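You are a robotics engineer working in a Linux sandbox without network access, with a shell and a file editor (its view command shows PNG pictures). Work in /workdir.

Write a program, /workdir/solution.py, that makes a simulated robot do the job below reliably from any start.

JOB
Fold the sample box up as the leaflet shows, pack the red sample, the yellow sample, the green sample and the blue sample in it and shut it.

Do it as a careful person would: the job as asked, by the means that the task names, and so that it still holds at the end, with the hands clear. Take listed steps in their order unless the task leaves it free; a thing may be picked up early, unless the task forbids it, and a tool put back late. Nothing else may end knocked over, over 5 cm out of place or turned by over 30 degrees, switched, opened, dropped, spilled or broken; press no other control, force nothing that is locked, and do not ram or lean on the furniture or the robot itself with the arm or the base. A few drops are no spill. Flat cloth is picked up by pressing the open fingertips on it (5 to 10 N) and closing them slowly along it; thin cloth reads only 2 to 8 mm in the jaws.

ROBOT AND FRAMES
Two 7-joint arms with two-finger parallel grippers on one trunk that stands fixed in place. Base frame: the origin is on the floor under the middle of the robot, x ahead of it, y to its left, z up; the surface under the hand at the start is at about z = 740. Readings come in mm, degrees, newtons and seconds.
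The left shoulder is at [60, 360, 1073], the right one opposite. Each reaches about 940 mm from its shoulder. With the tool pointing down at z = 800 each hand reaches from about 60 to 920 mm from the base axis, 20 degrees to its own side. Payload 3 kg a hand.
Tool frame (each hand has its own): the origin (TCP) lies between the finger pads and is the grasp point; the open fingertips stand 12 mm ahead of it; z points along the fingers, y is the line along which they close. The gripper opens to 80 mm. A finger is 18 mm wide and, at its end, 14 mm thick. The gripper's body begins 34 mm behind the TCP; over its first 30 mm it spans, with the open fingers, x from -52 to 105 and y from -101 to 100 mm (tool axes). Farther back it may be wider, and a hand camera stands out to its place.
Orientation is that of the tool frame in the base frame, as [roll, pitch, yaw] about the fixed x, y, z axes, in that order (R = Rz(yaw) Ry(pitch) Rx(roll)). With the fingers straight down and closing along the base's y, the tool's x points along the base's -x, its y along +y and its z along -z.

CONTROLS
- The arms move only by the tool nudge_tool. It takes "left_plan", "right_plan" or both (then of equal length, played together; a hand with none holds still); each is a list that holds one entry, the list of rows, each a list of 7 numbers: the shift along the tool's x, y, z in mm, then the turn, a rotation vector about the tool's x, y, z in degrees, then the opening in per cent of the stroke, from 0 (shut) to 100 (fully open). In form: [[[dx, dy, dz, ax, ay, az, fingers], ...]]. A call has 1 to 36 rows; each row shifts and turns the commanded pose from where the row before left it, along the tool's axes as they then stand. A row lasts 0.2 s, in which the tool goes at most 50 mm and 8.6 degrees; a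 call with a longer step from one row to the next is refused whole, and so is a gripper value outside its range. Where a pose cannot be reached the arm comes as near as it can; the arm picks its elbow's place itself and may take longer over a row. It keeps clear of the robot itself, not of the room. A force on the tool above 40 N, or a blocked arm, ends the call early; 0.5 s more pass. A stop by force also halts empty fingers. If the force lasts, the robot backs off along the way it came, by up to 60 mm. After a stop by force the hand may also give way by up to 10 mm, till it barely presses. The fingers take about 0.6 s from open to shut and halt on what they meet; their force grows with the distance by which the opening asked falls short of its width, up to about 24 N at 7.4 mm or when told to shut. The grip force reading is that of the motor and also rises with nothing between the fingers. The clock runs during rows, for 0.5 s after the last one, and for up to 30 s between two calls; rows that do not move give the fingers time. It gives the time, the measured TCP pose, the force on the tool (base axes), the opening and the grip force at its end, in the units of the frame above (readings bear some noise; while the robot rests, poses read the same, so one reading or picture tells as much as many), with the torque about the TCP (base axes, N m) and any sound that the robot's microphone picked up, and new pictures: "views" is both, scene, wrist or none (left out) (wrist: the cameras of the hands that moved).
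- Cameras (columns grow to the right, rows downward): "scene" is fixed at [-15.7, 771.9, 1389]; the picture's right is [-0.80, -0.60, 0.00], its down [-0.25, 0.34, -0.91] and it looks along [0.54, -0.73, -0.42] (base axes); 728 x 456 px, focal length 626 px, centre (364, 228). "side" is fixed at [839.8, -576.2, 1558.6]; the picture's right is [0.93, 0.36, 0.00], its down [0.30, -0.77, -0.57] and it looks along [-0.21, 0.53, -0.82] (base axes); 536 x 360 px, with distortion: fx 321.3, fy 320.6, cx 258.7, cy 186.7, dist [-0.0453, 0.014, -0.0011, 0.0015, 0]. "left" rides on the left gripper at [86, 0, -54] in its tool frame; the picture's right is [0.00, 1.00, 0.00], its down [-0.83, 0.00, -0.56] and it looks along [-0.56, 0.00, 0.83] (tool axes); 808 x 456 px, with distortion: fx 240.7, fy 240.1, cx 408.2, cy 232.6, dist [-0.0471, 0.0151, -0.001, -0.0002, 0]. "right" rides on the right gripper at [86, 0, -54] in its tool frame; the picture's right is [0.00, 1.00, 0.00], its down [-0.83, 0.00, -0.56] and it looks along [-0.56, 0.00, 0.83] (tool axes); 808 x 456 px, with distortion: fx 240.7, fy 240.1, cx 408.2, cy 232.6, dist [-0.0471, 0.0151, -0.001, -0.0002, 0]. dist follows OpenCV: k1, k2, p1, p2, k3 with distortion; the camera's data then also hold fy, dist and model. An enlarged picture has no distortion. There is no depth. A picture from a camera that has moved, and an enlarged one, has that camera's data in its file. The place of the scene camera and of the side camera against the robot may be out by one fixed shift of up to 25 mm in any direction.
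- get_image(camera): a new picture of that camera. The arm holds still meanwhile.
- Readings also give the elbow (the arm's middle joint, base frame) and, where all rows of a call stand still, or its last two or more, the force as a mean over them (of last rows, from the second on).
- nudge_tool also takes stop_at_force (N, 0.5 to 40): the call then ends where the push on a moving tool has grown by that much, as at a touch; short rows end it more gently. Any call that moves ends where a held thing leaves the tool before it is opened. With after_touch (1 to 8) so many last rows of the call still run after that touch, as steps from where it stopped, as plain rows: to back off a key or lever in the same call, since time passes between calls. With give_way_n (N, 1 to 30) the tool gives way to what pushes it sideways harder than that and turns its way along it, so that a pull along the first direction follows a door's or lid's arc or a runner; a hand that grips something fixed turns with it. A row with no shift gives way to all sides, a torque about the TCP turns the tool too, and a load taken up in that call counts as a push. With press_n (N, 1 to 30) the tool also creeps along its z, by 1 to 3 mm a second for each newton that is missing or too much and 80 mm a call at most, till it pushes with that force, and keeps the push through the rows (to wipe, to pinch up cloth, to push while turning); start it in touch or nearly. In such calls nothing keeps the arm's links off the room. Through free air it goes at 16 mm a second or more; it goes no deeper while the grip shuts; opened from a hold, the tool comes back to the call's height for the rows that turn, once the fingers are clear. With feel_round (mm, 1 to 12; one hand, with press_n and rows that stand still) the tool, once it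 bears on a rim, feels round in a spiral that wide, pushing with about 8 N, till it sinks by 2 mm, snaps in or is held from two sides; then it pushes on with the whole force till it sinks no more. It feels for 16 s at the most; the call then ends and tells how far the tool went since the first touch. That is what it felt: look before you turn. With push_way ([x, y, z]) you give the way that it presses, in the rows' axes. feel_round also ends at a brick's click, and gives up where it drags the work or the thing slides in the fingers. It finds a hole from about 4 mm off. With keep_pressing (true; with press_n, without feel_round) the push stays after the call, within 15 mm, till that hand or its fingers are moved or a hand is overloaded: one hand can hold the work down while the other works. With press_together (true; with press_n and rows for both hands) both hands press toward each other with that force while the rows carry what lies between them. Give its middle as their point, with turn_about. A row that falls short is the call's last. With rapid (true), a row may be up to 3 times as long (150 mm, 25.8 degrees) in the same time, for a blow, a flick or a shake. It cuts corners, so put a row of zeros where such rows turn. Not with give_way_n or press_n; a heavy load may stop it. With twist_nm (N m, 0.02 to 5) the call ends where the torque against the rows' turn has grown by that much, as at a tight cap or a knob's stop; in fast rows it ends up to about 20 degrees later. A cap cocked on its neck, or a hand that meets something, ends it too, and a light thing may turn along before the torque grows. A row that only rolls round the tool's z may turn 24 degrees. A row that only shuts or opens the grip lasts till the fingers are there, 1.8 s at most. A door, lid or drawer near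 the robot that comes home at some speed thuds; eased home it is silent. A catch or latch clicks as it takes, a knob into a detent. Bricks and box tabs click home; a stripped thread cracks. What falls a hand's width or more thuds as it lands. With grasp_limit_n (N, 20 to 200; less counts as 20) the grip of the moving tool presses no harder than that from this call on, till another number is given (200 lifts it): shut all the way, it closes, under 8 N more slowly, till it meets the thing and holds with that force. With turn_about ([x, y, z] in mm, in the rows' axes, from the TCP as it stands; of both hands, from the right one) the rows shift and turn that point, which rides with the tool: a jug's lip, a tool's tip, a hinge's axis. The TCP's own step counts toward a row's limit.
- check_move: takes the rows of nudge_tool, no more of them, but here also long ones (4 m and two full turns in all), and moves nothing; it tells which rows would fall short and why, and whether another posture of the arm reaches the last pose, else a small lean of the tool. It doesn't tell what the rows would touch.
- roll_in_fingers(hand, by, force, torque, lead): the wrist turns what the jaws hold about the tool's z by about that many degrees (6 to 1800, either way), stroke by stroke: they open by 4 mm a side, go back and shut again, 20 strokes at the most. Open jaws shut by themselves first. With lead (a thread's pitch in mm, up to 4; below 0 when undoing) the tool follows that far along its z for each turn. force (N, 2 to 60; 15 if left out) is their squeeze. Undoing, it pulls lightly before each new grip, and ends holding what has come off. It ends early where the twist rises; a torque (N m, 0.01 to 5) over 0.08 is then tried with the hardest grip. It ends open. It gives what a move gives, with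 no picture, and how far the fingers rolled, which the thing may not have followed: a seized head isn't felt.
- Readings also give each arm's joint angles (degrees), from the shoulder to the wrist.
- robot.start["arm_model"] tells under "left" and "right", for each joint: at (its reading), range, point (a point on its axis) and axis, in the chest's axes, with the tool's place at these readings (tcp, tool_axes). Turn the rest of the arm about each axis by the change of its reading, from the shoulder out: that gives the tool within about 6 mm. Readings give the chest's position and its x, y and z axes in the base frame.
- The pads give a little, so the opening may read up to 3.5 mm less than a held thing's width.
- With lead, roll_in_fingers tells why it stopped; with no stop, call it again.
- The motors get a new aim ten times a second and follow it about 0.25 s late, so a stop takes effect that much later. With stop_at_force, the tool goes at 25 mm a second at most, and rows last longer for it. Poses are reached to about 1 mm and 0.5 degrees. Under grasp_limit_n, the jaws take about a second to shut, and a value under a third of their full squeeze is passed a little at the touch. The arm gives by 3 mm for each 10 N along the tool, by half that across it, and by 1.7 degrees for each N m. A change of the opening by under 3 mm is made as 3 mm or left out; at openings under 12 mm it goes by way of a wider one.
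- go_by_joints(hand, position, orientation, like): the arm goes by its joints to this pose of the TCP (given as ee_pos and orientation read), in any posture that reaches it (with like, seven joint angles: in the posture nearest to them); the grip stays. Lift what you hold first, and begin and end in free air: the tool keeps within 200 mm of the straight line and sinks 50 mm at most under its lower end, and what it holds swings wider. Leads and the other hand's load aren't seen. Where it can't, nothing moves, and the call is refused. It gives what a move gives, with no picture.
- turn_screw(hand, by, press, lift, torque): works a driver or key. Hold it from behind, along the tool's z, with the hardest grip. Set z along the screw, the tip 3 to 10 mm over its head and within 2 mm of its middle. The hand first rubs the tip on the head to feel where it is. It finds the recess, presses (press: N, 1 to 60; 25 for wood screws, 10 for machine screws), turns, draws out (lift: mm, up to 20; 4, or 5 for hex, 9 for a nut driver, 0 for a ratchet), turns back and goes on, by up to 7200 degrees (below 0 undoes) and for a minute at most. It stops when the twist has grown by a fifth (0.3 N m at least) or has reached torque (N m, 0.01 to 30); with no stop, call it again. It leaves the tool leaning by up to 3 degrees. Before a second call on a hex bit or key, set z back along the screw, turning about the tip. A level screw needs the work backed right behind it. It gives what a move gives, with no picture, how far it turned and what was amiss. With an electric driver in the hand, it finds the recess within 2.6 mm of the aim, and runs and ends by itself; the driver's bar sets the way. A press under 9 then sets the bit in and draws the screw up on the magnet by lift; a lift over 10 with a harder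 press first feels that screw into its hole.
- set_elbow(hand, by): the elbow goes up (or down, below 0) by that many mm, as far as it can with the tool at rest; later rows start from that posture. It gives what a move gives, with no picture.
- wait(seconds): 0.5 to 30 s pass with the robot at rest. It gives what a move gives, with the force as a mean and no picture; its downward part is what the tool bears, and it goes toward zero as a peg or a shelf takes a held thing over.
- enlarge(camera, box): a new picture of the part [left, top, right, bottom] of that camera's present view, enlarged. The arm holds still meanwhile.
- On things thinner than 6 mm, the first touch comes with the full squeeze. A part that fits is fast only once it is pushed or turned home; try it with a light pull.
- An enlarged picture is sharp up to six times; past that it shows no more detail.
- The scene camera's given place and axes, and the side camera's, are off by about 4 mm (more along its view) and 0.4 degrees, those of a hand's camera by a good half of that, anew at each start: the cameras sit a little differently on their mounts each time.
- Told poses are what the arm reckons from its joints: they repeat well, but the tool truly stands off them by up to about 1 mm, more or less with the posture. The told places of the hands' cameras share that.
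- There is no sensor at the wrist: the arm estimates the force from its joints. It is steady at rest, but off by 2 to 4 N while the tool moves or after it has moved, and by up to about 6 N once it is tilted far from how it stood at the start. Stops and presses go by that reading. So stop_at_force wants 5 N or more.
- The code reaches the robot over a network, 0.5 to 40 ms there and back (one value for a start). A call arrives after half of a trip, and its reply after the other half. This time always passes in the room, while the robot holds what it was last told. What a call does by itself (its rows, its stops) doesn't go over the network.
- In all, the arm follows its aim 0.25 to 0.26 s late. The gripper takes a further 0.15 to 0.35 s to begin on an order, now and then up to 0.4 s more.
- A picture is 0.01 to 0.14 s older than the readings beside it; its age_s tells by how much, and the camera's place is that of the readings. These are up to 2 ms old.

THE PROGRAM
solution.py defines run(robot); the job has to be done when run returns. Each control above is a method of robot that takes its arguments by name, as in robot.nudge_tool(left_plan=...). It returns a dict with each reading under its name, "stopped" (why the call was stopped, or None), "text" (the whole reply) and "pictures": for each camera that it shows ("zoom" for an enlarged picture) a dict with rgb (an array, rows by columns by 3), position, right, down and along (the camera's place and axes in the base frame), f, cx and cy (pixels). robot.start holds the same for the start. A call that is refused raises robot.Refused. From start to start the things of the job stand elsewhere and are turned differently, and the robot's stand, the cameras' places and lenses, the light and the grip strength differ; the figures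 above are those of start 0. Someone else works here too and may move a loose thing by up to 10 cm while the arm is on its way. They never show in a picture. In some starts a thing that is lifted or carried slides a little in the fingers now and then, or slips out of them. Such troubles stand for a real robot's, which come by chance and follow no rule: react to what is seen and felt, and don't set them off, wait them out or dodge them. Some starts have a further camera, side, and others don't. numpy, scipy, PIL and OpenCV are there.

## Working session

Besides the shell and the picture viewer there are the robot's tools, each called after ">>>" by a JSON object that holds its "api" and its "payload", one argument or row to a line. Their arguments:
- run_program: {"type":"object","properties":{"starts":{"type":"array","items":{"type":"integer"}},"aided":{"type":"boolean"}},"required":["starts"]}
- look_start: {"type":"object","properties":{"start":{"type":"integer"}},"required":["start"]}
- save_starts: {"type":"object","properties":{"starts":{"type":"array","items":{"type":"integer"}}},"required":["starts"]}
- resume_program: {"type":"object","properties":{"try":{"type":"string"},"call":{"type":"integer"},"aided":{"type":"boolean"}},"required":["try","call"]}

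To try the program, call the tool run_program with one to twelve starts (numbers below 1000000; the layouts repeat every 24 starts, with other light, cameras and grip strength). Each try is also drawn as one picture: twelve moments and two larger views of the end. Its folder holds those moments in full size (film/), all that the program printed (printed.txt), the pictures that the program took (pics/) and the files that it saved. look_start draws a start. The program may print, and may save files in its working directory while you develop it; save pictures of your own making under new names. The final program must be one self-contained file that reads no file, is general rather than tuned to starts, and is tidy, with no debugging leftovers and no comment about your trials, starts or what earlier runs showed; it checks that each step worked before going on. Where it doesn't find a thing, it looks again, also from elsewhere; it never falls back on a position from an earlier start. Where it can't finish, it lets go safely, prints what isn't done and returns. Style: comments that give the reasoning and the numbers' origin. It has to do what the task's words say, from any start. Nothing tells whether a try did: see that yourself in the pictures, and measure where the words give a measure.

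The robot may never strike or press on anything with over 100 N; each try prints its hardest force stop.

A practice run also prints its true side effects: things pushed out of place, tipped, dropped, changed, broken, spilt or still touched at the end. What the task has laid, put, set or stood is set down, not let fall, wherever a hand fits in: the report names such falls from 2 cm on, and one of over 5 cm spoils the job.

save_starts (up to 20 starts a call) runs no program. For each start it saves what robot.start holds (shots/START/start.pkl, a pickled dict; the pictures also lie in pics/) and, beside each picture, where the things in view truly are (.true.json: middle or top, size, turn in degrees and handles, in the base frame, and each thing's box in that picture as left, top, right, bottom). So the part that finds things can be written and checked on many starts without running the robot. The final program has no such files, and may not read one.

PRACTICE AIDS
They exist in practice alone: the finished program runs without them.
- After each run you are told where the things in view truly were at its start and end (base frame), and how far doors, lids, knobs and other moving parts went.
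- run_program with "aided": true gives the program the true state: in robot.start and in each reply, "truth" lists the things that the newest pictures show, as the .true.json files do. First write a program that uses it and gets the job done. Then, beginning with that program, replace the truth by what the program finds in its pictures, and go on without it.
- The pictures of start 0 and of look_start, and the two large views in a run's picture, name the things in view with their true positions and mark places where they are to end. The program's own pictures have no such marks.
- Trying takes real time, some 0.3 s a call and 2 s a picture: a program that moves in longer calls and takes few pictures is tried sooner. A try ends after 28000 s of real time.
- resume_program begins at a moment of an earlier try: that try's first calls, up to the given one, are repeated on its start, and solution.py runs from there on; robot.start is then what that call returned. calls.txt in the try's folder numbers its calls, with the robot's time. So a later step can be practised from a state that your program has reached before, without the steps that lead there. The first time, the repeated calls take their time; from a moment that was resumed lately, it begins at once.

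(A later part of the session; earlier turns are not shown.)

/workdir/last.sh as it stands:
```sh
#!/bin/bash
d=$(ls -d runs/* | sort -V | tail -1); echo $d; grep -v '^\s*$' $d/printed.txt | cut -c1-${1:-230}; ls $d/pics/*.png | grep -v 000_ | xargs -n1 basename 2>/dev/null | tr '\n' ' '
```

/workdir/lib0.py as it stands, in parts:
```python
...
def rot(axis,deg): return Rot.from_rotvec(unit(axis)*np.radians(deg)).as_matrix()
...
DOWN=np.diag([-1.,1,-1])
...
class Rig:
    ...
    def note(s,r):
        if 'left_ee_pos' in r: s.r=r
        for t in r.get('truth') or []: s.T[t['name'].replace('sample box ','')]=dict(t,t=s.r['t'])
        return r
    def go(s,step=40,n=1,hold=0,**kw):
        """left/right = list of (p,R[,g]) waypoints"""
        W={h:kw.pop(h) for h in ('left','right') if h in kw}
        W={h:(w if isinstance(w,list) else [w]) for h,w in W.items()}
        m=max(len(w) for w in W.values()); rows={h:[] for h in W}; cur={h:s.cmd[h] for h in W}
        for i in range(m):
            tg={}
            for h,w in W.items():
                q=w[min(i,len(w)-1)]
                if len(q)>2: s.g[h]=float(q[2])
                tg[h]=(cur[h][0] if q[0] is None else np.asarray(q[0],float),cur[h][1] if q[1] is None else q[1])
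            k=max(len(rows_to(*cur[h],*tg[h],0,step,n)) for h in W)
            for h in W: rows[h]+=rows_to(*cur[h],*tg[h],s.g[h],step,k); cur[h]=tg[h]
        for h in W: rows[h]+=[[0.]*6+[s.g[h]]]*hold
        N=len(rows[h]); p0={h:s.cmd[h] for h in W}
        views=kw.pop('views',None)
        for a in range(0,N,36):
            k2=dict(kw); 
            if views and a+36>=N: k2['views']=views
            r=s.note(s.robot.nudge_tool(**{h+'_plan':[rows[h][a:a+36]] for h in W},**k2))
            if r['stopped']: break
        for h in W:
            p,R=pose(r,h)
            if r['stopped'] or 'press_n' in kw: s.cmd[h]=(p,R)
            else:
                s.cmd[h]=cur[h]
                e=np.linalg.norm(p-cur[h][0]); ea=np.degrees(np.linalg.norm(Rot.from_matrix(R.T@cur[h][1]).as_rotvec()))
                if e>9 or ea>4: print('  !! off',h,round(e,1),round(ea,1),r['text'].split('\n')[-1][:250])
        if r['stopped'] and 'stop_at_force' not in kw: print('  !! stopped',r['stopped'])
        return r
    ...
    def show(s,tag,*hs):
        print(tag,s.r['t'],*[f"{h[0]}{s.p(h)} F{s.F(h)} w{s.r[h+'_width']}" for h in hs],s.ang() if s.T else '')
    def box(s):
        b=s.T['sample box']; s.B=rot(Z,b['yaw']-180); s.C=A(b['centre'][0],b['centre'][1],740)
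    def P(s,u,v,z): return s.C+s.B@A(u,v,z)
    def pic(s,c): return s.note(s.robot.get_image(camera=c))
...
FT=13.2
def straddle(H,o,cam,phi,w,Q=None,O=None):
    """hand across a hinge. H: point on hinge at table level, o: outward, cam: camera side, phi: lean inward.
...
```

```bash
cd /workdir; ./last.sh
```

```text
runs/010_start0
press 5.4 r[ 561.4 -158.2  753.7] F[-1.8 -2.5 12.4] w80.0  box[660.0, -165.0, 741.0] y176.0 t0
     0.0 [-178.4, 0.0, -94.1] [0.01, -0.14, 0.09] None
squeeze 7.8 r[ 561.7 -157.9  753.7] F[-1.4 -2.9 13.2] w73.0  box[661.0, -166.0, 741.0] y176.0 t0
     7.5 [-178.3, 0.1, -94.1] [0.02, -0.11, 0.13] None
phi0 9.1 r[ 561.9 -157.9  754. ] F[-2.6 -1.8 11.3] w73.0 RS1 box[662.0, -166.0, 741.0] y176.0 t0
     7.0 [-178.8, 0.2, -94.1] [-0.01, -0.28, 0.08] None
phi1 10.4 r[ 562.5 -158.1  754.9] F[-1.1 -0.3 10.2] w73.0 RS3 box[662.0, -166.0, 741.0] y176.0 t0
     7.0 [-179.9, 0.4, -94.1] [0.06, -0.34, 0.08] None
phi2 11.8 r[ 562.5 -158.3  755.6] F[-1.2 -0.2  9.9] w73.0 RS4 box[662.0, -166.0, 741.0] y176.0 t0
     7.3 [179.1, 0.3, -94.1] [0.1, -0.51, 0.02] None
phi3 13.1 r[ 562.9 -158.   756.5] F[-1.5 -0.8 10.2] w73.0 RS6 box[662.0, -166.0, 741.0] y176.0 t0
     7.1 [178.1, 0.2, -94.1] [0.11, -0.5, 0.06] None
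phi4 14.4 r[ 563.2 -158.   757. ] F[-2.7  0.1 10.4] w72.6 RS7 box[662.0, -166.0, 741.0] y176.0 t0
     6.4 [177.3, 0.3, -94.1] [-0.02, -0.56, 0.0] None
phi6 15.8 r[ 563.5 -158.   758.3] F[-2.5 -1.6  7.6] w72.6 RS11 box[662.0, -166.0, 741.0] y176.0 t0
     6.3 [175.3, 0.1, -94.1] [0.12, -0.74, -0.08] None
phi8 17.1 r[ 564.9 -158.5  760.1] F[-2.2 -0.2  7. ] w69.8  box[661.0, -166.0, 741.0] y176.0 t0
     0.1 [173.1, 0.2, -94.0] [0.06, -0.73, 0.04] None
phi10 18.4 r[ 565.9 -158.5  761.6] F[-4.6 -1.3  8.8] w69.1  box[661.0, -166.0, 741.0] y176.0 t0
     0.1 [171.1, -0.1, -93.9] [0.06, -0.64, 0.0] None
phi13 19.8 r[ 567.4 -158.8  764. ] F[-4.  -2.1  9.2] w68.8  box[661.0, -166.0, 741.0] y176.0 t0
     0.0 [167.8, 0.2, -93.9] [0.02, -0.51, 0.01] None
phi16 21.1 r[ 568.7 -158.8  766.3] F[-3.1 -1.3  8.9] w69.1  box[662.0, -166.0, 741.0] y176.0 t0
     0.0 [165.0, 0.0, -93.9] [0.06, -0.51, 0.06] None
phi20 22.4 r[ 570.9 -159.2  769.3] F[-2.8 -1.2 10.5] w68.8  box[662.0, -166.0, 741.0] y176.0 t0
     0.1 [160.8, 0.2, -93.8] [0.0, -0.58, 0.11] None
w62 24.2 r[ 574.8 -159.5  769.1] F[-4.  -0.2 10.8] w60.2  box[661.0, -166.0, 741.0] y176.0 t0
     0.1 [158.8, 0.1, -93.8] [-0.1, -0.61, 0.07] None
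w54 25.9 r[ 579.5 -159.8  769. ] F[-3.8  1.2 10.6] w52.8  box[661.0, -165.0, 741.0] y176.0 t0
     0.1 [156.8, 0.0, -93.7] [-0.09, -0.67, 0.05] None
w46 27.6 r[ 583.5 -159.6  767.6] F[-4.5 -0.7 12.1] w43.8  box[661.0, -165.0, 741.0] y176.0 t0
     0.0 [155.7, -0.1, -94.1] [-0.13, -0.7, -0.01] None
w40 29.4 r[ 587.1 -160.   767.9] F[-5.3 -1.  11.4] w38.1  box[660.0, -165.0, 741.0] y176.0 t0
     0.1 [152.5, 0.1, -94.0] [-0.19, -0.63, -0.02] None
w34 31.1 r[ 590.8 -160.2  767.4] F[-5.4 -0.3 13. ] w31.7  box[661.0, -165.0, 741.0] y176.0 t0
     0.1 [150.2, 0.0, -93.9] [-0.15, -0.63, 0.04] None
w40 32.9 r[ 588.6 -160.   767.8] F[-2.7 -0.8 11.4] w38.4  box[662.0, -165.0, 741.0] y176.0 t0
     0.1 [152.6, 0.1, -93.9] [0.0, -0.58, -0.01] None
w46 34.6 r[ 584.7 -159.6  768.2] F[-0.5 -0.6 11.9] w45.1  box[663.0, -165.0, 741.0] y176.0 t0
     0.2 [155.7, 0.3, -93.8] [0.08, -0.6, -0.01] None
w54 36.4 r[ 581.2 -159.3  769. ] F[ 1.4 -1.7  9.7] w53.4  box[663.0, -165.0, 741.0] y176.0 t0
     0.1 [157.0, 0.1, -93.8] [0.1, -0.48, -0.07] None
w62 38.1 r[ 575.9 -158.9  768.3] F[ 1.1 -1.6  8.8] w61.8  box[664.0, -165.0, 741.0] y176.0 t0
     0.1 [160.9, 0.2, -93.8] [0.19, -0.56, 0.0] None
w70 39.8 r[ 569.8 -159.1  765.8] F[ 1.8 -0.4  8.2] w69.8  box[664.0, -166.0, 741.0] y176.0 t0
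     0.1 [166.0, 0.3, -93.9] [0.11, -0.56, -0.03] None
w80 41.5 r[ 565.9 -158.6  767. ] F[ 2.6 -0.8  8.3] w79.7  box[665.0, -166.0, 741.0] y176.0 t0
     0.0 [166.1, 0.1, -93.8] [-0.04, -0.58, -0.01] None
up 42.8 r[ 562.1 -159.1  865.4] F[ 1.  -1.1  0.8] w79.7  box[663.0, -166.0, 742.0] y176.0 t0
wait 73.3 r[ 562.3 -159.1  865.2] F[ 1.1 -1.4  0.8] w79.7  box[663.0, -166.0, 742.0] y176.0 t0
006_zoom.png 021_right.png 022_scene.png 029_right.png 030_scene.png 042_right.png 
```

```bash
cd /workdir; cat lib0.py > solution.py; cat >> solution.py <<'E'
def run(robot):
    g=Rig(robot); g.box()
    H=g.P(-91.5,0,0); o=g.B@-X; cam=g.B@-Y
    S=lambda phi,w,s,z: straddle(H,o,cam,phi,w,Q=(s,z))
    def sh(t): g.show(t+f" gf{g.r['right_gripper_force']} M{g.r['right_moment'][1]}",'right')
    q=44.6+2-80-FT; zz=-6
    g.go(right=S(-1,80,q,120))
    g.go(right=S(-1,80,q,6))
    g.go(right=S(-1,80,q,zz),step=3,hold=2); sh('press')
    p,R,_=S(-1,80,q,zz)
    g.go(right=(p,R,66/.8),hold=6); sh('squeeze')
    g.box(); H=g.P(-91.5,0,0)
    w=g.r['right_width']; q=44.6-w-FT; w0=w; w=66
    for phi in (2,6,10,15,20):
        p,R,_=S(phi,min(w0,g.r['right_width']),q,zz)
        r=g.go(right=(p,R,w/.8),n=3,hold=2); sh(f'phi{phi}')
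        if r['stopped']: print(r['text']); break
    g.pic('right'); g.pic('scene')
    if r['stopped']: return
    for w,phi in ((60,22),(54,24),(46,25),(40,28),(34,30)):
        g.go(right=S(phi,w,q,-3),n=2,hold=4); sh(f'w{w}')
    g.pic('right'); g.pic('scene')
    for w,phi in ((40,28),(46,25),(54,24),(62,20),(70,15),(80,15)):
        g.go(right=S(phi,w,q,-3),n=2,hold=4); sh(f'w{w}')
    g.go(right=S(15,80,q,100));g.show('up','right')
    g.note(robot.wait(seconds=30)); g.pic('right');g.show('wait','right')
    print('\n'*3000)
E
```

```text
(no output)
```

>>> {"api": "run_program", "payload": {
  "starts": [0],
  "aided": true
}}

```text
start 0: the program ran to its end; ended at 71 s after 27 calls; force stops 0; side effects: none; picture: runs/011_start0/film.png
truly, at the start (base frame, mm): sample box middle [660.0, -165.0, 741.0], turned 176.0 degrees; red sample middle [561.0, 61.0, 755.0], turned 115.0 degrees; sample box inside top [660.0, -167.0, 743.0], turned 176.0 degrees; yellow sample middle [805.0, 85.0, 755.0], turned 39.0 degrees; green sample middle [733.0, 71.0, 755.0], turned -105.0 degrees; blue sample middle [659.0, 139.0, 755.0], turned -146.0 degrees; sample box back wall middle [653.0, -260.0, 741.0], turned to -0.0 degrees (shut 90.0, open 0.0); sample box right back ear middle [540.0, -251.0, 741.0], turned to 0.0 degrees (shut 90.0, open 0.0); sample box lid middle [647.0, -348.0, 741.0], turned to 0.0 degrees (shut 90.0, open 0.0); sample box right lid wing middle [543.0, -344.0, 741.0], turned to 0.0 degrees (shut 90.0, open 0.0); sample box right side middle [546.0, -158.0, 741.0], turned to 0.0 degrees (shut 90.0, open 0.0); sample box left back ear middle [767.0, -267.0, 741.0], turned to 0.0 degrees (shut 90.0, open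 0.0); sample box lid flap middle [641.0, -433.0, 741.0], turned to 0.0 degrees (shut 90.0, open 0.0); sample box left lid wing middle [751.0, -358.0, 741.0], turned to 0.0 degrees (shut 90.0, open 0.0); sample box left side middle [774.0, -173.0, 741.0], turned to 0.0 degrees (shut 90.0, open 0.0); sample box front wall middle [667.0, -71.0, 741.0], turned to -0.0 degrees (shut 90.0, open 0.0)
truly, at the end (base frame, mm): sample box middle [667.0, -166.0, 742.0], turned 176.0 degrees; red sample middle [561.0, 61.0, 755.0], turned 115.0 degrees; sample box inside top [667.0, -167.0, 743.0], turned 176.0 degrees; yellow sample middle [805.0, 85.0, 755.0], turned 39.0 degrees; green sample middle [733.0, 71.0, 755.0], turned -105.0 degrees; blue sample middle [659.0, 139.0, 755.0], turned -146.0 degrees; sample box right side middle [553.0, -158.0, 743.0], turned to 2.9 degrees (shut 90.0, open 0.0); sample box right back ear middle [547.0, -251.0, 743.0], turned to 0.1 degrees (shut 90.0, open 0.0); sample box right front ear middle [560.0, -61.0, 743.0], turned to 0.0 degrees (shut 90.0, open 0.0); sample box back wall middle [660.0, -260.0, 742.0], turned to -0.0 degrees (shut 90.0, open 0.0); sample box front wall middle [673.0, -72.0, 742.0], turned to 0.3 degrees (shut 90.0, open 0.0); sample box wall top middle [675.0, -46.0, 742.0], turned to -0.0 degrees (shut 90.0, open 0.0); sample box inner wall middle [677.0, -21.0, 742.0], turned to -0.0 degrees (shut 90.0, open 0.0); sample box right lid wing middle [550.0, -344.0, 742.0], turned to 0.0 degrees (shut 90.0, open 0.0); sample box lid middle [654.0, -349.0, 742.0], turned to 0.0 degrees (shut 90.0, open 0.0); sample box left side middle [781.0, -174.0, 742.0], turned to 0.0 degrees (shut 90.0, open 0.0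)
truly, parts that move: sample box back wall turns from 90 (shut) to 0 (open) degrees: -0 at the start, -0 to 0.1 on the way, -0 at the end; sample box right back ear turns from 90 (shut) to 0 (open) degrees: 0 at the start, 0 to 0.1 on the way, 0.1 at the end; sample box lid turns from 90 (shut) to 0 (open) degrees: 0 at the start, -0.1 to 0 on the way, 0 at the end; sample box right lid wing turns from 90 (shut) to 0 (open) degrees: 0 at the start, 0 to 0 on the way, 0 at the end; sample box right side turns from 90 (shut) to 0 (open) degrees: 0 at the start, 0 to 17.2 on the way, 2.9 at the end; sample box left back ear turns from 90 (shut) to 0 (open) degrees: 0 at the start, 0 to 0 on the way, 0 at the end; sample box lid flap turns from 90 (shut) to 0 (open) degrees: 0 at the start, 0 to 0 on the way, 0 at the end; sample box left lid wing turns from 90 (shut) to 0 (open) degrees: 0 at the start, 0 to 0 on the way, 0 at the end
```

```bash
cd /workdir; ./last.sh
```

```text
runs/011_start0
press gf0.0 M-0.1 5.6 r[ 562.6 -158.3  753.7] F[-4.8 -3.9 19.9] w79.4  box[660.0, -165.0, 741.0] y176.0 t0
squeeze gf9.5 M-0.11 12.3 r[ 563.2 -157.6  753.8] F[-2.1 -2.8 19.3] w70.1 RS1 box[664.0, -166.0, 741.0] y176.0 t0
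phi2 gf9.0 M-0.71 13.9 r[ 563.9 -157.6  755.3] F[-5.5 -1.7 17. ] w69.8 RS4 box[665.0, -166.0, 741.0] y176.0 t0
phi6 gf8.1 M-0.87 15.4 r[ 565.4 -157.8  757.8] F[-4.9 -2.4 12.8] w69.4 RS11 box[665.0, -166.0, 741.0] y176.0 t0
phi10 gf6.7 M-0.97 16.9 r[ 566.8 -157.7  760.5] F[-3.9 -2.  12.8] w69.1 RS17 box[665.0, -166.0, 741.0] y176.0 t0
phi15 gf0.0 M-0.61 18.5 r[ 571.  -158.1  764.4] F[-0.5 -1.  11.7] w65.3 RS3 box[666.0, -166.0, 741.0] y176.0 t0
phi20 gf0.1 M-0.79 20.0 r[ 573.5 -158.6  767.7] F[-4.1 -0.7 15.1] w64.3 RS3 box[666.0, -166.0, 741.0] y176.0 t0
w60 gf0.1 M-0.54 21.8 r[ 576.4 -158.7  768.9] F[-3.2 -1.   9.9] w59.2 RS3 box[665.0, -166.0, 741.0] y176.0 t0
w54 gf0.1 M-0.65 23.5 r[ 580.  -158.7  769.1] F[-4.1 -1.2 10.3] w52.8 RS3 box[665.0, -166.0, 741.0] y176.0 t0
w46 gf0.0 M-0.74 25.2 r[ 583.7 -159.2  767.6] F[-5.6  0.1 14.1] w43.8 RS3 box[664.0, -166.0, 741.0] y176.0 t0
w40 gf0.0 M-0.53 27.0 r[ 587.4 -159.5  767.5] F[-5.8 -1.7 11.3] w38.1 RS3 box[664.0, -166.0, 741.0] y176.0 t0
w34 gf0.0 M-0.36 28.7 r[ 591.1 -159.6  767.1] F[-4.1  0.  11.2] w32.0 RS3 box[664.0, -166.0, 741.0] y176.0 t0
w40 gf0.0 M-0.47 30.5 r[ 588.4 -159.1  768. ] F[-3.5 -0.4  9.8] w38.4 RS3 box[665.0, -165.0, 741.0] y176.0 t0
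w46 gf0.1 M-0.53 32.2 r[ 584.8 -159.2  768. ] F[-1.8 -0.1  8.7] w45.4 RS3 box[666.0, -165.0, 741.0] y176.0 t0
w54 gf0.1 M-0.63 33.9 r[ 581.3 -158.7  769. ] F[-1.   0.8  8.3] w53.4 RS3 box[667.0, -166.0, 741.0] y176.0 t0
w62 gf0.1 M-0.7 35.7 r[ 575.8 -158.4  768.1] F[0.2 0.9 7.5] w62.1 RS3 box[667.0, -166.0, 741.0] y176.0 t0
w70 gf0.0 M-0.52 37.4 r[ 570.1 -158.5  765.9] F[ 3.2 -1.   6.7] w70.1 RS3 box[668.0, -166.0, 741.0] y176.0 t0
w80 gf0.0 M-0.55 39.1 r[ 566.1 -158.   766.6] F[ 3.  -0.8  7.3] w80.0 RS3 box[669.0, -166.0, 741.0] y176.0 t0
up 40.3 r[ 562.  -159.4  865.4] F[-1.4 -1.  -2.1] w80.0 RS3 box[667.0, -166.0, 742.0] y176.0 t0
wait 70.8 r[ 562.1 -159.2  865.2] F[-1.7 -0.9 -1.6] w80.0 RS3 box[667.0, -166.0, 742.0] y176.0 t0
013_right.png 014_scene.png 021_right.png 022_scene.png 034_right.png 
```

```bash
cd /workdir; cat lib0.py > solution.py; cat >> solution.py <<'E'
def run(robot):
    g=Rig(robot); g.box()
    H=g.P(-91.5,0,0); o=g.B@-X; cam=g.B@-Y
    S=lambda phi,w,s,z: straddle(H,o,cam,phi,w,Q=(s,z))
    def sh(t): g.show(t+f" gf{g.r['right_gripper_force']} M{g.r['right_moment'][1]} r{g.r['right_orientation'][0]}",'right')
    q=44.6+2-80-FT; zz=-9
    g.go(right=S(0,80,q,120))
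    g.go(right=S(0,80,q,6))
    g.go(right=S(0,80,q,zz),step=3,hold=2); sh('press')
    p,R,_=S(0,80,q,zz)
    g.go(right=[(p,R,68/.8)]); sh('squeeze')
    g.box(); H=g.P(-91.5,0,0)
    w=g.r['right_width']; q=44.6-w-FT; w0=w
    for phi in (6,12,18):
        w=g.r['right_width']
        p,R,_=S(phi,w-1,q,zz)
        r=g.go(right=(p,R,(w-8)/.8),n=4); sh(f'phi{phi}')
        if r['stopped']: print(r['text']); break
    g.pic('right'); g.pic('scene')
    if r['stopped']: return
    for w,phi in ((60,22),(54,24),(46,25),(40,28),(34,30)):
        g.go(right=S(phi,w,q,-4),n=2,hold=1); sh(f'w{w}')
    g.pic('right'); g.pic('scene')
    for w,phi in ((40,28),(46,25),(54,24),(62,20),(70,15),(80,15)):
        g.go(right=S(phi,w,q,-3),n=2,hold=1); sh(f'w{w}')
    g.go(right=S(15,80,q,100));g.show('up','right')
    g.note(robot.wait(seconds=30)); g.pic('right');g.show('wait','right')
    print('\n'*3000)
E
```

```text
(no output)
```

>>> {"api": "run_program", "payload": {
  "starts": [0],
  "aided": true
}}

```text
start 0: the program ran to its end; ended at 8 s after 7 calls; force stops 1, the hardest at 42 N; side effects: sample box is still touched; picture: runs/012_start0/film.png
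truly, at the start (base frame, mm): sample box middle [660.0, -165.0, 741.0], turned 176.0 degrees; red sample middle [561.0, 61.0, 755.0], turned 115.0 degrees; sample box inside top [660.0, -167.0, 743.0], turned 176.0 degrees; yellow sample middle [805.0, 85.0, 755.0], turned 39.0 degrees; green sample middle [733.0, 71.0, 755.0], turned -105.0 degrees; blue sample middle [659.0, 139.0, 755.0], turned -146.0 degrees; sample box back wall middle [653.0, -260.0, 741.0], turned to -0.0 degrees (shut 90.0, open 0.0); sample box right back ear middle [540.0, -251.0, 741.0], turned to 0.0 degrees (shut 90.0, open 0.0); sample box lid middle [647.0, -348.0, 741.0], turned to 0.0 degrees (shut 90.0, open 0.0); sample box right lid wing middle [543.0, -344.0, 741.0], turned to 0.0 degrees (shut 90.0, open 0.0); sample box right side middle [546.0, -158.0, 741.0], turned to 0.0 degrees (shut 90.0, open 0.0); sample box left back ear middle [767.0, -267.0, 741.0], turned to 0.0 degrees (shut 90.0, open 0.0); sample box lid flap middle [641.0, -433.0, 741.0], turned to 0.0 degrees (shut 90.0, open 0.0); sample box left lid wing middle [751.0, -358.0, 741.0], turned to 0.0 degrees (shut 90.0, open 0.0); sample box left side middle [774.0, -173.0, 741.0], turned to 0.0 degrees (shut 90.0, open 0.0); sample box front wall middle [667.0, -71.0, 741.0], turned to -0.0 degrees (shut 90.0, open 0.0)
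truly, at the end (base frame, mm): sample box middle [677.0, -167.0, 742.0], turned 175.0 degrees; red sample middle [561.0, 61.0, 755.0], turned 115.0 degrees; sample box inside top [676.0, -169.0, 743.0], turned 175.0 degrees; yellow sample middle [805.0, 85.0, 755.0], turned 39.0 degrees; green sample middle [733.0, 71.0, 755.0], turned -105.0 degrees; blue sample middle [659.0, 139.0, 755.0], turned -146.0 degrees; sample box right side middle [563.0, -157.0, 742.0], turned to 0.4 degrees (shut 90.0, open 0.0); sample box right back ear middle [555.0, -250.0, 742.0], turned to 0.0 degrees (shut 90.0, open 0.0); sample box right front ear middle [572.0, -61.0, 742.0], turned to 0.0 degrees (shut 90.0, open 0.0); sample box front wall middle [685.0, -73.0, 742.0], turned to 0.0 degrees (shut 90.0, open 0.0); sample box back wall middle [668.0, -261.0, 742.0], turned to 0.0 degrees (shut 90.0, open 0.0); sample box wall top middle [687.0, -48.0, 742.0], turned to -0.0 degrees (shut 90.0, open 0.0); sample box inner wall middle [690.0, -22.0, 742.0], turned to -0.0 degrees (shut 90.0, open 0.0); sample box right lid wing middle [556.0, -343.0, 742.0], turned to 0.0 degrees (shut 90.0, open 0.0); sample box lid middle [660.0, -350.0, 742.0], turned to -0.0 degrees (shut 90.0, open 0.0); sample box left side middle [790.0, -177.0, 742.0], turned to 0.1 degrees (shut 90.0, open 0.0)
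truly, parts that move: sample box back wall turns from 90 (shut) to 0 (open) degrees: -0 at the start, -0 to -0 on the way, 0 at the end; sample box right back ear turns from 90 (shut) to 0 (open) degrees: 0 at the start, 0 to 0 on the way, 0 at the end; sample box lid turns from 90 (shut) to 0 (open) degrees: 0 at the start, -0.1 to 0 on the way, -0 at the end; sample box right lid wing turns from 90 (shut) to 0 (open) degrees: 0 at the start, 0 to 0 on the way, 0 at the end; sample box right side turns from 90 (shut) to 0 (open) degrees: 0 at the start, 0 to 0.4 on the way, 0.4 at the end; sample box left back ear turns from 90 (shut) to 0 (open) degrees: 0 at the start, 0 to 0 on the way, 0 at the end; sample box lid flap turns from 90 (shut) to 0 (open) degrees: 0 at the start, 0 to 0 on the way, 0 at the end; sample box left lid wing turns from 90 (shut) to 0 (open) degrees: 0 at the start, 0 to 0 on the way, 0 at the end
  !! off right 10.8 1.5 chest axes: [[1.0, 0.0, 0.0007], [0.0, 1.0, 0.0], [-0.0007, 0.0, 1.0]]
press gf0.1 M-0.61 r-178.5 5.8 r[ 563.3 -158.3  753.7] F[-7.9 -4.7 23.6] w78.7  box[660.0, -165.0, 741.0] y176.0 t0
  !! off right 11.1 1.7 chest axes: [[1.0, 0.0, 0.0006], [0.0, 1.0, -0.0001], [-0.0006, 0.0001, 1.0]]
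squeeze gf0.8 M-0.74 r-178.3 7.0 r[ 564.6 -157.9  753.8] F[-4.  -2.4 21.9] w68.2  box[667.0, -166.0, 741.0] y175.0 t0
  !! stopped stopped in row 4 (right hand): the force on the tool passed its limit at 42 N (the readings are from after the stop); the commanded pose is now the measured one
phi6 gf1.3 M-0.04 r178.5 8.2 r[ 567.2 -157.2  756.7] F[ 0.4 -0.3 -0.2] w66.6  box[677.0, -167.0, 741.0] y175.0 t0
t: 8.2
left_ee_pos: [575.1, 200.8, 1064.0]
left_orientation: [180.0, 0.0, -180.0]
left_ft_force: [-0.3, 1.1, 0.1]
left_moment: [-0.1, 0.08, -0.03]
left_width: 80.0
left_gripper_force: 0.1
left_joint angles: [12.6, -1.0, 4.6, 120.8, 0.1, 60.2, 17.1]
left_elbow: [133.1, 337.0, 1389.9]
right_ee_pos: [567.2, -157.2, 756.7]
right_orientation: [178.5, 0.1, -94.3]
right_ft_force: [0.4, -0.3, -0.2]
right_moment: [-0.04, -0.04, 0.04]
right_width: 66.6
right_gripper_force: 1.3
right_joint angles: [8.2, 34.3, 11.9, 124.2, -14.9, 24.1, -53.8]
right_elbow: [300.0, -307.9, 1288.0]
right joints allow a turn about the tool's z of: [220.0, -180.0]
chest position: [-0.0, 0.1, 1073.0]
chest axes: [[1.0, 0.0, 0.0], [0.0, 1.0, 0.0001], [0.0, -0.0001, 1.0]]
stops so far: 1, the hardest at 42 N
stopped in row 4 (right hand): the force on the tool passed its limit at 42 N (the readings are from after the stop); the commanded pose is now the measured one
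```

```bash
cd /workdir; ./last.sh
```

```text
runs/012_start0
  !! off right 10.8 1.5 chest axes: [[1.0, 0.0, 0.0007], [0.0, 1.0, 0.0], [-0.0007, 0.0, 1.0]]
press gf0.1 M-0.61 r-178.5 5.8 r[ 563.3 -158.3  753.7] F[-7.9 -4.7 23.6] w78.7  box[660.0, -165.0, 741.0] y176.0 t0
  !! off right 11.1 1.7 chest axes: [[1.0, 0.0, 0.0006], [0.0, 1.0, -0.0001], [-0.0006, 0.0001, 1.0]]
squeeze gf0.8 M-0.74 r-178.3 7.0 r[ 564.6 -157.9  753.8] F[-4.  -2.4 21.9] w68.2  box[667.0, -166.0, 741.0] y175.0 t0
  !! stopped stopped in row 4 (right hand): the force on the tool passed its limit at 42 N (the readings are from after the stop); the commanded pose is now the measured one
phi6 gf1.3 M-0.04 r178.5 8.2 r[ 567.2 -157.2  756.7] F[ 0.4 -0.3 -0.2] w66.6  box[677.0, -167.0, 741.0] y175.0 t0
t: 8.2
left_ee_pos: [575.1, 200.8, 1064.0]
left_orientation: [180.0, 0.0, -180.0]
left_ft_force: [-0.3, 1.1, 0.1]
left_moment: [-0.1, 0.08, -0.03]
left_width: 80.0
left_gripper_force: 0.1
left_joint angles: [12.6, -1.0, 4.6, 120.8, 0.1, 60.2, 17.1]
left_elbow: [133.1, 337.0, 1389.9]
right_ee_pos: [567.2, -157.2, 756.7]
right_orientation: [178.5, 0.1, -94.3]
right_ft_force: [0.4, -0.3, -0.2]
right_moment: [-0.04, -0.04, 0.04]
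right_width: 66.6
right_gripper_force: 1.3
right_joint angles: [8.2, 34.3, 11.9, 124.2, -14.9, 24.1, -53.8]
right_elbow: [300.0, -307.9, 1288.0]
right joints allow a turn about the tool's z of: [220.0, -180.0]
chest position: [-0.0, 0.1, 1073.0]
chest axes: [[1.0, 0.0, 0.0], [0.0, 1.0, 0.0001], [0.0, -0.0001, 1.0]]
stops so far: 1, the hardest at 42 N
stopped in row 4 (right hand): the force on the tool passed its limit at 42 N (the readings are from after the stop); the commanded pose is now the measured one
007_right.png 008_scene.png 
```

```bash
cd /workdir; sed -i 's/if e>9 or ea>4/if e>13 or ea>4/' lib0.py; cat lib0.py > solution.py; cat >> solution.py <<'E'
def run(robot):
    g=Rig(robot); g.box()
    o=g.B@-X; cam=g.B@-Y
    def sh(t): g.show(t+f" gf{g.r['right_gripper_force']} M{g.r['right_moment'][1]} r{g.r['right_orientation'][0]}",'right')
    for zz,ph0,dw in ((-4,0,10),(-7,1,10),(-7,1,6)):
        g.box(); H=g.P(-91.5,0,0)
        S=lambda phi,w,s,z: straddle(H,o,cam,phi,w,Q=(s,z))
        q=44.6+2-80-FT
        g.go(right=S(ph0,80,q,60))
        g.go(right=S(ph0,80,q,6))
        g.go(right=S(ph0,80,q,zz),step=3,hold=2); sh('press')
        p,R,_=S(ph0,80,q,zz)
        g.go(right=[(p,R,(78-dw)/.8)]); sh('squeeze')
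        for i in range(2): g.note(robot.wait(seconds=0.5)); sh('wait')
        g.box(); H=g.P(-91.5,0,0)
        w=g.r['right_width']; q=44.6-w-FT; w0=w
        for phi in (2,4,6,8,10,12,15,18):
            w=g.r['right_width']
            p,R,_=S(phi,w,q,zz)
            r=g.go(right=(p,R,(w-dw+2)/.8),n=1); sh(f'phi{phi}')
            if r['stopped'] or (phi>4 and g.T['right side']['now']<phi): break
        else: break
        g.go(right=(g.cmd['right'][0]+30*Z,None,100))
    else: return
    for w,phi in ((60,22),(54,24),(46,25),(40,28),(34,30)):
        if w>g.r['right_width']: continue
        g.go(right=S(phi,w,q,-4),n=2,hold=1); sh(f'w{w}')
    g.pic('right'); g.pic('scene')
    for w,phi in ((46,25),(62,20),(80,15)):
        g.go(right=S(phi,w,q,-3),n=2,hold=1); sh(f'w{w}')
    g.go(right=S(15,80,q,100));g.show('up','right')
    g.note(robot.wait(seconds=30)); g.pic('right');g.show('wait','right')
E
cat > wrap.txt <<'E'
_run=run
def run(robot):
    try: _run(robot)
    finally: print('\n'*4000)
E
cat wrap.txt >> solution.py
```

```text
(no output)
```

>>> {"api": "run_program", "payload": {
  "starts": [0],
  "aided": true
}}

```text
start 0: the program ran to its end; ended at 37 s after 30 calls; force stops 3, the hardest at 43 N; side effects: none; picture: runs/013_start0/film.png
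truly, at the start (base frame, mm): sample box middle [660.0, -165.0, 741.0], turned 176.0 degrees; red sample middle [561.0, 61.0, 755.0], turned 115.0 degrees; sample box inside top [660.0, -167.0, 743.0], turned 176.0 degrees; yellow sample middle [805.0, 85.0, 755.0], turned 39.0 degrees; green sample middle [733.0, 71.0, 755.0], turned -105.0 degrees; blue sample middle [659.0, 139.0, 755.0], turned -146.0 degrees; sample box back wall middle [653.0, -260.0, 741.0], turned to -0.0 degrees (shut 90.0, open 0.0); sample box right back ear middle [540.0, -251.0, 741.0], turned to 0.0 degrees (shut 90.0, open 0.0); sample box lid middle [647.0, -348.0, 741.0], turned to 0.0 degrees (shut 90.0, open 0.0); sample box right lid wing middle [543.0, -344.0, 741.0], turned to 0.0 degrees (shut 90.0, open 0.0); sample box right side middle [546.0, -158.0, 741.0], turned to 0.0 degrees (shut 90.0, open 0.0); sample box left back ear middle [767.0, -267.0, 741.0], turned to 0.0 degrees (shut 90.0, open 0.0); sample box lid flap middle [641.0, -433.0, 741.0], turned to 0.0 degrees (shut 90.0, open 0.0); sample box left lid wing middle [751.0, -358.0, 741.0], turned to 0.0 degrees (shut 90.0, open 0.0); sample box left side middle [774.0, -173.0, 741.0], turned to 0.0 degrees (shut 90.0, open 0.0); sample box front wall middle [667.0, -71.0, 741.0], turned to -0.0 degrees (shut 90.0, open 0.0)
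truly, at the end (base frame, mm): sample box middle [700.0, -171.0, 742.0], turned 176.0 degrees; red sample middle [561.0, 61.0, 755.0], turned 115.0 degrees; sample box inside top [699.0, -172.0, 743.0], turned 176.0 degrees; yellow sample middle [805.0, 85.0, 755.0], turned 39.0 degrees; green sample middle [733.0, 71.0, 755.0], turned -105.0 degrees; blue sample middle [659.0, 139.0, 755.0], turned -146.0 degrees; sample box right side middle [586.0, -164.0, 742.0], turned to 0.0 degrees (shut 90.0, open 0.0); sample box right back ear middle [580.0, -257.0, 742.0], turned to 0.0 degrees (shut 90.0, open 0.0); sample box right front ear middle [592.0, -67.0, 742.0], turned to 0.0 degrees (shut 90.0, open 0.0); sample box front wall middle [705.0, -77.0, 742.0], turned to 0.1 degrees (shut 90.0, open 0.0); sample box back wall middle [694.0, -265.0, 742.0], turned to -0.0 degrees (shut 90.0, open 0.0); sample box wall top middle [707.0, -51.0, 742.0], turned to -0.0 degrees (shut 90.0, open 0.0); sample box inner wall middle [709.0, -25.0, 742.0], turned to -0.0 degrees (shut 90.0, open 0.0); sample box right lid wing middle [584.0, -350.0, 742.0], turned to 0.0 degrees (shut 90.0, open 0.0); sample box lid middle [688.0, -354.0, 741.0], turned to 0.0 degrees (shut 90.0, open 0.0); sample box left side middle [813.0, -178.0, 742.0], turned to 0.1 degrees (shut 90.0, open 0.0)
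truly, parts that move: sample box back wall turns from 90 (shut) to 0 (open) degrees: -0 at the start, -0 to -0 on the way, -0 at the end; sample box right back ear turns from 90 (shut) to 0 (open) degrees: 0 at the start, 0 to 0 on the way, 0 at the end; sample box lid turns from 90 (shut) to 0 (open) degrees: 0 at the start, 0 to 0 on the way, 0 at the end; sample box right lid wing turns from 90 (shut) to 0 (open) degrees: 0 at the start, 0 to 0 on the way, 0 at the end; sample box right side turns from 90 (shut) to 0 (open) degrees: 0 at the start, 0 to 0.9 on the way, 0 at the end; sample box left back ear turns from 90 (shut) to 0 (open) degrees: 0 at the start, 0 to 0 on the way, 0 at the end; sample box lid flap turns from 90 (shut) to 0 (open) degrees: 0 at the start, 0 to 0 on the way, 0 at the end; sample box left lid wing turns from 90 (shut) to 0 (open) degrees: 0 at the start, 0 to 0 on the way, 0 at the end
```

```bash
cd /workdir; ./last.sh
```

```text
runs/013_start0
press gf0.0 M-0.52 r-178.8 5.6 r[ 563.1 -158.1  754. ] F[-4.7 -1.6 12.8] w79.0  box[661.0, -165.0, 741.0] y176.0 t0
  !! stopped stopped in row 1 (right hand): the force on the tool passed its limit at 43 N (the readings are from after the stop); the commanded pose is now the measured one
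squeeze gf0.1 M-0.14 r-178.1 6.5 r[ 563.5 -158.5  754.1] F[-1.2 -3.   1.4] w67.8  box[677.0, -169.0, 741.0] y174.0 t0
wait gf0.0 M-0.08 r-178.3 7.5 r[ 563.4 -158.1  754. ] F[ 0.4 -2.3 -0.1] w78.1  box[678.0, -169.0, 741.0] y174.0 t0
wait gf0.1 M-0.08 r-178.3 8.6 r[ 563.3 -158.1  754. ] F[ 0.5 -2.3 -0.2] w78.1  box[678.0, -169.0, 741.0] y174.0 t0
phi2 gf0.1 M-0.52 r178.4 9.8 r[ 582.2 -157.8  755.9] F[-4.7 -1.5 14.5] w68.8  box[690.0, -169.0, 741.0] y174.0 t0
phi4 gf0.0 M-0.53 r176.8 11.1 r[ 588.8 -157.9  757.2] F[-1.3 -0.6 11.7] w60.5  box[692.0, -168.0, 741.0] y174.0 t0
phi6 gf0.0 M-0.54 r174.3 12.3 r[ 593.2 -158.2  758.1] F[-1.4 -1.9 11.1] w52.2  box[691.0, -168.0, 741.0] y174.0 t0
press gf0.1 M-1.18 r-179.6 17.1 r[ 594.5 -157.1  754.7] F[-8.1 -4.6 17.9] w78.7  box[692.0, -168.0, 741.0] y174.0 t0
  !! stopped stopped in row 1 (right hand): the force on the tool passed its limit at 40 N (the readings are from after the stop); the commanded pose is now the measured one
squeeze gf0.2 M-0.33 r-179.5 18.2 r[ 595.2 -157.   754.9] F[-1.7 -1.9 -1.4] w72.3 RS1 box[697.0, -169.0, 742.0] y175.0 t0
wait gf0.4 M-0.39 r-179.7 19.2 r[ 595.2 -157.1  754.9] F[-1.3 -1.9 -0.7] w72.6 RS1 box[697.0, -169.0, 741.0] y175.0 t0
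wait gf0.3 M-0.39 r-179.6 20.2 r[ 595.2 -157.1  754.9] F[-1.2 -1.8 -0.7] w72.6 RS1 box[697.0, -169.0, 741.0] y175.0 t0
phi2 gf0.1 M-0.93 r179.1 21.5 r[ 598.8 -158.1  755.3] F[-5.1  0.8 17.2] w63.7  box[697.0, -169.0, 741.0] y175.0 t0
phi4 gf0.1 M-0.67 r177.0 22.7 r[ 603.9 -158.8  756.6] F[-4.1  0.4 15.3] w54.7  box[697.0, -169.0, 741.0] y176.0 t0
phi6 gf0.0 M-0.77 r174.7 23.9 r[ 609.7 -159.7  757.3] F[-1.5  0.6 13.4] w46.1  box[698.0, -169.0, 741.0] y176.0 t0
press gf0.1 M-0.9 r-179.7 28.9 r[ 599.4 -162.8  754.8] F[-5.5 -3.1 16.2] w79.0  box[698.0, -169.0, 741.0] y176.0 t0
  !! stopped stopped in row 1 (right hand): the force on the tool passed its limit at 40 N (the readings are from after the stop); the commanded pose is now the measured one
squeeze gf0.6 M-0.02 r-179.6 29.8 r[ 600.4 -162.   755.4] F[-0.6  0.2  0.7] w72.0  box[700.0, -170.0, 742.0] y176.0 t0
wait gf0.5 M-0.22 r-179.7 30.8 r[ 600.1 -162.5  755. ] F[-0.4 -1.3 -1.4] w77.1  box[699.0, -170.0, 741.0] y176.0 t0
wait gf0.1 M-0.19 r-179.7 31.9 r[ 600.2 -162.4  755.1] F[-0.6 -1.4 -1.8] w77.1  box[699.0, -170.0, 742.0] y176.0 t0
phi2 gf0.0 M-0.88 r179.5 33.1 r[ 603.8 -162.5  755.2] F[-4.6 -1.3 16.2] w72.3  box[700.0, -170.0, 741.0] y176.0 t0
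phi4 gf0.1 M-0.81 r177.6 34.3 r[ 606.9 -162.8  756.5] F[-3.5 -1.5 16.8] w67.5  box[701.0, -170.0, 741.0] y176.0 t0
phi6 gf0.1 M-0.69 r175.3 35.6 r[ 610.  -163.   757.6] F[-2.8 -1.4 17.3] w62.4  box[701.0, -170.0, 741.0] y176.0 t0
```

```bash
cd /workdir
cat lib0.py > solution.py; cat >> solution.py <<'E'
def run(robot):
    g=Rig(robot); g.box()
    RL=g.B@rot(X,-22)@rot(Z,-90)@DOWN; RR=g.B@rot(X,8)@rot(Z,90)@DOWN
    v=-35
    g.go(left=(g.P(0,150,150),RL,100),right=(g.P(-160,v,160),RR,0))
    g.go(left=(g.P(20,50,25),RL,100),right=(g.P(-160,v,60),RR,0))
    g.go(left=(g.P(20,50,18),RL,100),right=(g.P(-155,v,14),RR,0))
    g.go(left=(None,None),hold=3,press_n=24,keep_pressing=True); g.show('hold','left')
    g.box(); z0=13.2
    g.go(right=(g.P(-143,v,z0),RR),step=3,hold=2); g.show('edge','right')
    for a in (10,20,30,45,60):
        r=-44.6+6.5
        g.go(right=(g.P(-91.5-13.2+r*np.cos(np.radians(a)),v,z0+46*np.sin(np.radians(min(a,50)))),RR),step=3,hold=1); g.show(f'a{a}','right')
    for u in (-116,-110,-104,-98,-92):
        g.go(right=(g.P(u,v,44),RR),step=3,hold=1); g.show(f'u{u}','right')
    g.pic('right'); g.pic('scene')
    for u in (-98,-104,-110,-116,-122,-128,-135,-145):
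        g.go(right=(g.P(u,v,44),RR),step=3,hold=1); g.show(f'u{u}','right')
    g.note(robot.wait(seconds=5)); g.show('wait','right')
    g.note(robot.wait(seconds=30)); g.pic('right');g.show('wait','right')
E
cat wrap.txt >> solution.py
```

```text
(no output)
```

>>> {"api": "run_program", "payload": {
  "starts": [0],
  "aided": true
}}

```text
start 0: the program ran to its end; ended at 71 s after 28 calls; force stops 0; side effects: sample box is still touched; picture: runs/014_start0/film.png
truly, at the start (base frame, mm): sample box middle [660.0, -165.0, 741.0], turned 176.0 degrees; red sample middle [561.0, 61.0, 755.0], turned 115.0 degrees; sample box inside top [660.0, -167.0, 743.0], turned 176.0 degrees; yellow sample middle [805.0, 85.0, 755.0], turned 39.0 degrees; green sample middle [733.0, 71.0, 755.0], turned -105.0 degrees; blue sample middle [659.0, 139.0, 755.0], turned -146.0 degrees; sample box back wall middle [653.0, -260.0, 741.0], turned to -0.0 degrees (shut 90.0, open 0.0); sample box right back ear middle [540.0, -251.0, 741.0], turned to 0.0 degrees (shut 90.0, open 0.0); sample box lid middle [647.0, -348.0, 741.0], turned to 0.0 degrees (shut 90.0, open 0.0); sample box right lid wing middle [543.0, -344.0, 741.0], turned to 0.0 degrees (shut 90.0, open 0.0); sample box right side middle [546.0, -158.0, 741.0], turned to 0.0 degrees (shut 90.0, open 0.0); sample box left back ear middle [767.0, -267.0, 741.0], turned to 0.0 degrees (shut 90.0, open 0.0); sample box lid flap middle [641.0, -433.0, 741.0], turned to 0.0 degrees (shut 90.0, open 0.0); sample box left lid wing middle [751.0, -358.0, 741.0], turned to 0.0 degrees (shut 90.0, open 0.0); sample box left side middle [774.0, -173.0, 741.0], turned to 0.0 degrees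 (shut 90.0, open 0.0); sample box front wall middle [667.0, -71.0, 741.0], turned to -0.0 degrees (shut 90.0, open 0.0)
truly, at the end (base frame, mm): sample box middle [665.0, -171.0, 741.0], turned 176.0 degrees; red sample middle [561.0, 61.0, 755.0], turned 115.0 degrees; sample box inside top [665.0, -173.0, 743.0], turned 176.0 degrees; yellow sample middle [805.0, 85.0, 755.0], turned 39.0 degrees; green sample middle [733.0, 71.0, 755.0], turned -105.0 degrees; blue sample middle [659.0, 139.0, 755.0], turned -146.0 degrees; sample box front wall middle [671.0, -77.0, 742.0], turned to 0.0 degrees (shut 90.0, open 0.0); sample box right side middle [552.0, -164.0, 746.0], turned to 12.1 degrees (shut 90.0, open 0.0); sample box wall top middle [673.0, -51.0, 742.0], turned to -0.0 degrees (shut 90.0, open 0.0); sample box right back ear middle [546.0, -258.0, 746.0], turned to 0.0 degrees (shut 90.0, open 0.0); sample box inner wall middle [674.0, -26.0, 742.0], turned to -0.0 degrees (shut 90.0, open 0.0); sample box left front ear middle [785.0, -82.0, 742.0], turned to 0.0 degrees (shut 90.0, open 0.0); sample box left side middle [779.0, -178.0, 742.0], turned to 0.0 degrees (shut 90.0, open 0.0); sample box right front ear middle [558.0, -68.0, 746.0], turned to 0.0 degrees (shut 90.0, open 0.0); sample box back wall middle [659.0, -265.0, 741.0], turned to 0.0 degrees (shut 90.0, open 0.0); sample box right lid wing middle [550.0, -350.0, 742.0], turned to 0.0 degrees (shut 90.0, open 0.0)
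truly, parts that move: sample box back wall turns from 90 (shut) to 0 (open) degrees: -0 at the start, -0 to -0 on the way, 0 at the end; sample box right back ear turns from 90 (shut) to 0 (open) degrees: 0 at the start, 0 to 0 on the way, 0 at the end; sample box lid turns from 90 (shut) to 0 (open) degrees: 0 at the start, 0 to 0 on the way, 0 at the end; sample box right lid wing turns from 90 (shut) to 0 (open) degrees: 0 at the start, 0 to 0 on the way, 0 at the end; sample box right side turns from 90 (shut) to 0 (open) degrees: 0 at the start, 0 to 27.1 on the way, 12.1 at the end; sample box left back ear turns from 90 (shut) to 0 (open) degrees: 0 at the start, 0 to 0 on the way, 0 at the end; sample box lid flap turns from 90 (shut) to 0 (open) degrees: 0 at the start, 0 to 0 on the way, 0 at the end; sample box left lid wing turns from 90 (shut) to 0 (open) degrees: 0 at the start, 0 to 0 on the way, 0 at the end
```

```bash
cd /workdir; ./last.sh
```

```text
runs/014_start0
hold 7.8 l[ 686.1 -120.9  757.4] F[-5.3  8.7 21.3] w80.0  box[662.0, -169.0, 741.0] y176.0 t0
edge 9.7 r[ 513.8 -194.5  753.9] F[-7.5 -1.7  1.6] w0.0  box[665.0, -170.0, 741.0] y176.0 t0
a10 11.1 r[ 514.6 -194.8  760. ] F[-6.8 -2.5 -1.1] w0.0 RS8 box[665.0, -170.0, 741.0] y177.0 t0
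a20 12.4 r[ 516.4 -195.1  766.9] F[-7.5 -2.3 -3.1] w0.0 RS17 box[665.0, -170.0, 742.0] y177.0 t0
a30 13.7 r[ 519.6 -195.   774.9] F[-6.8 -1.9 -2. ] w0.0 RS27 box[665.0, -170.0, 741.0] y177.0 t0
a45 16.0 r[ 528.3 -195.3  784.7] F[ 0.3 -0.8 -1.3] w0.0 RS12 box[665.0, -170.0, 741.0] y177.0 t0
a60 17.4 r[ 536.4 -195.3  788.5] F[ 0.2 -1.1 -1.1] w0.0 RS12 box[665.0, -170.0, 741.0] y177.0 t0
u-116 18.7 r[ 543.6 -196.6  782.9] F[-1.6 -1.2 -0.8] w0.0 RS12 box[665.0, -171.0, 741.0] y177.0 t0
u-110 20.0 r[ 549.9 -197.   783.8] F[-1.6 -1.4 -0.7] w0.0 RS12 box[665.0, -171.0, 741.0] y177.0 t0
u-104 21.3 r[ 555.8 -196.8  783.6] F[-1.1 -0.7 -0.7] w0.0 RS12 box[665.0, -171.0, 741.0] y177.0 t0
u-98 22.7 r[ 562.1 -197.3  783.4] F[-0.4 -1.8 -0.3] w0.0 RS12 box[665.0, -171.0, 741.0] y177.0 t0
u-92 24.0 r[ 568.2 -197.9  783.2] F[ 0.1 -1.9 -1. ] w0.0 RS12 box[665.0, -171.0, 741.0] y177.0 t0
u-98 25.4 r[ 561.7 -197.8  783.3] F[-0.3 -1.9 -1.3] w0.0 RS12 box[665.0, -171.0, 741.0] y177.0 t0
u-104 26.7 r[ 556.1 -196.8  784. ] F[-0.7 -1.5 -1.9] w0.0 RS12 box[665.0, -171.0, 741.0] y177.0 t0
u-110 28.0 r[ 550.2 -196.9  783.7] F[-0.5 -1.1 -2.8] w0.0 RS12 box[665.0, -171.0, 741.0] y177.0 t0
u-116 29.4 r[ 543.7 -196.   783.9] F[-1.2 -1.3 -2.6] w0.0 RS12 box[665.0, -171.0, 741.0] y177.0 t0
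u-122 30.7 r[ 538.2 -195.7  783.1] F[-1.1 -1.6 -1.7] w0.0 RS12 box[665.0, -171.0, 741.0] y177.0 t0
u-128 32.0 r[ 532.4 -195.   783.1] F[-1.4 -1.9 -1.5] w0.0 RS12 box[665.0, -171.0, 741.0] y177.0 t0
u-135 33.4 r[ 525.3 -194.7  783.6] F[-1.7 -1.5 -1.7] w0.0 RS12 box[665.0, -171.0, 741.0] y177.0 t0
u-145 34.9 r[ 515.4 -194.4  783.5] F[-1.3 -1.3 -1.8] w0.0 RS12 box[665.0, -171.0, 741.0] y177.0 t0
wait 40.4 r[ 515.4 -194.3  783.5] F[-1.3 -1.3 -1.7] w0.0 RS12 box[665.0, -171.0, 741.0] y177.0 t0
wait 70.9 r[ 515.4 -194.4  783.5] F[-1.3 -1.3 -1.7] w0.0 RS12 box[665.0, -171.0, 741.0] y176.0 t0
020_right.png 021_scene.png 036_right.png 
```

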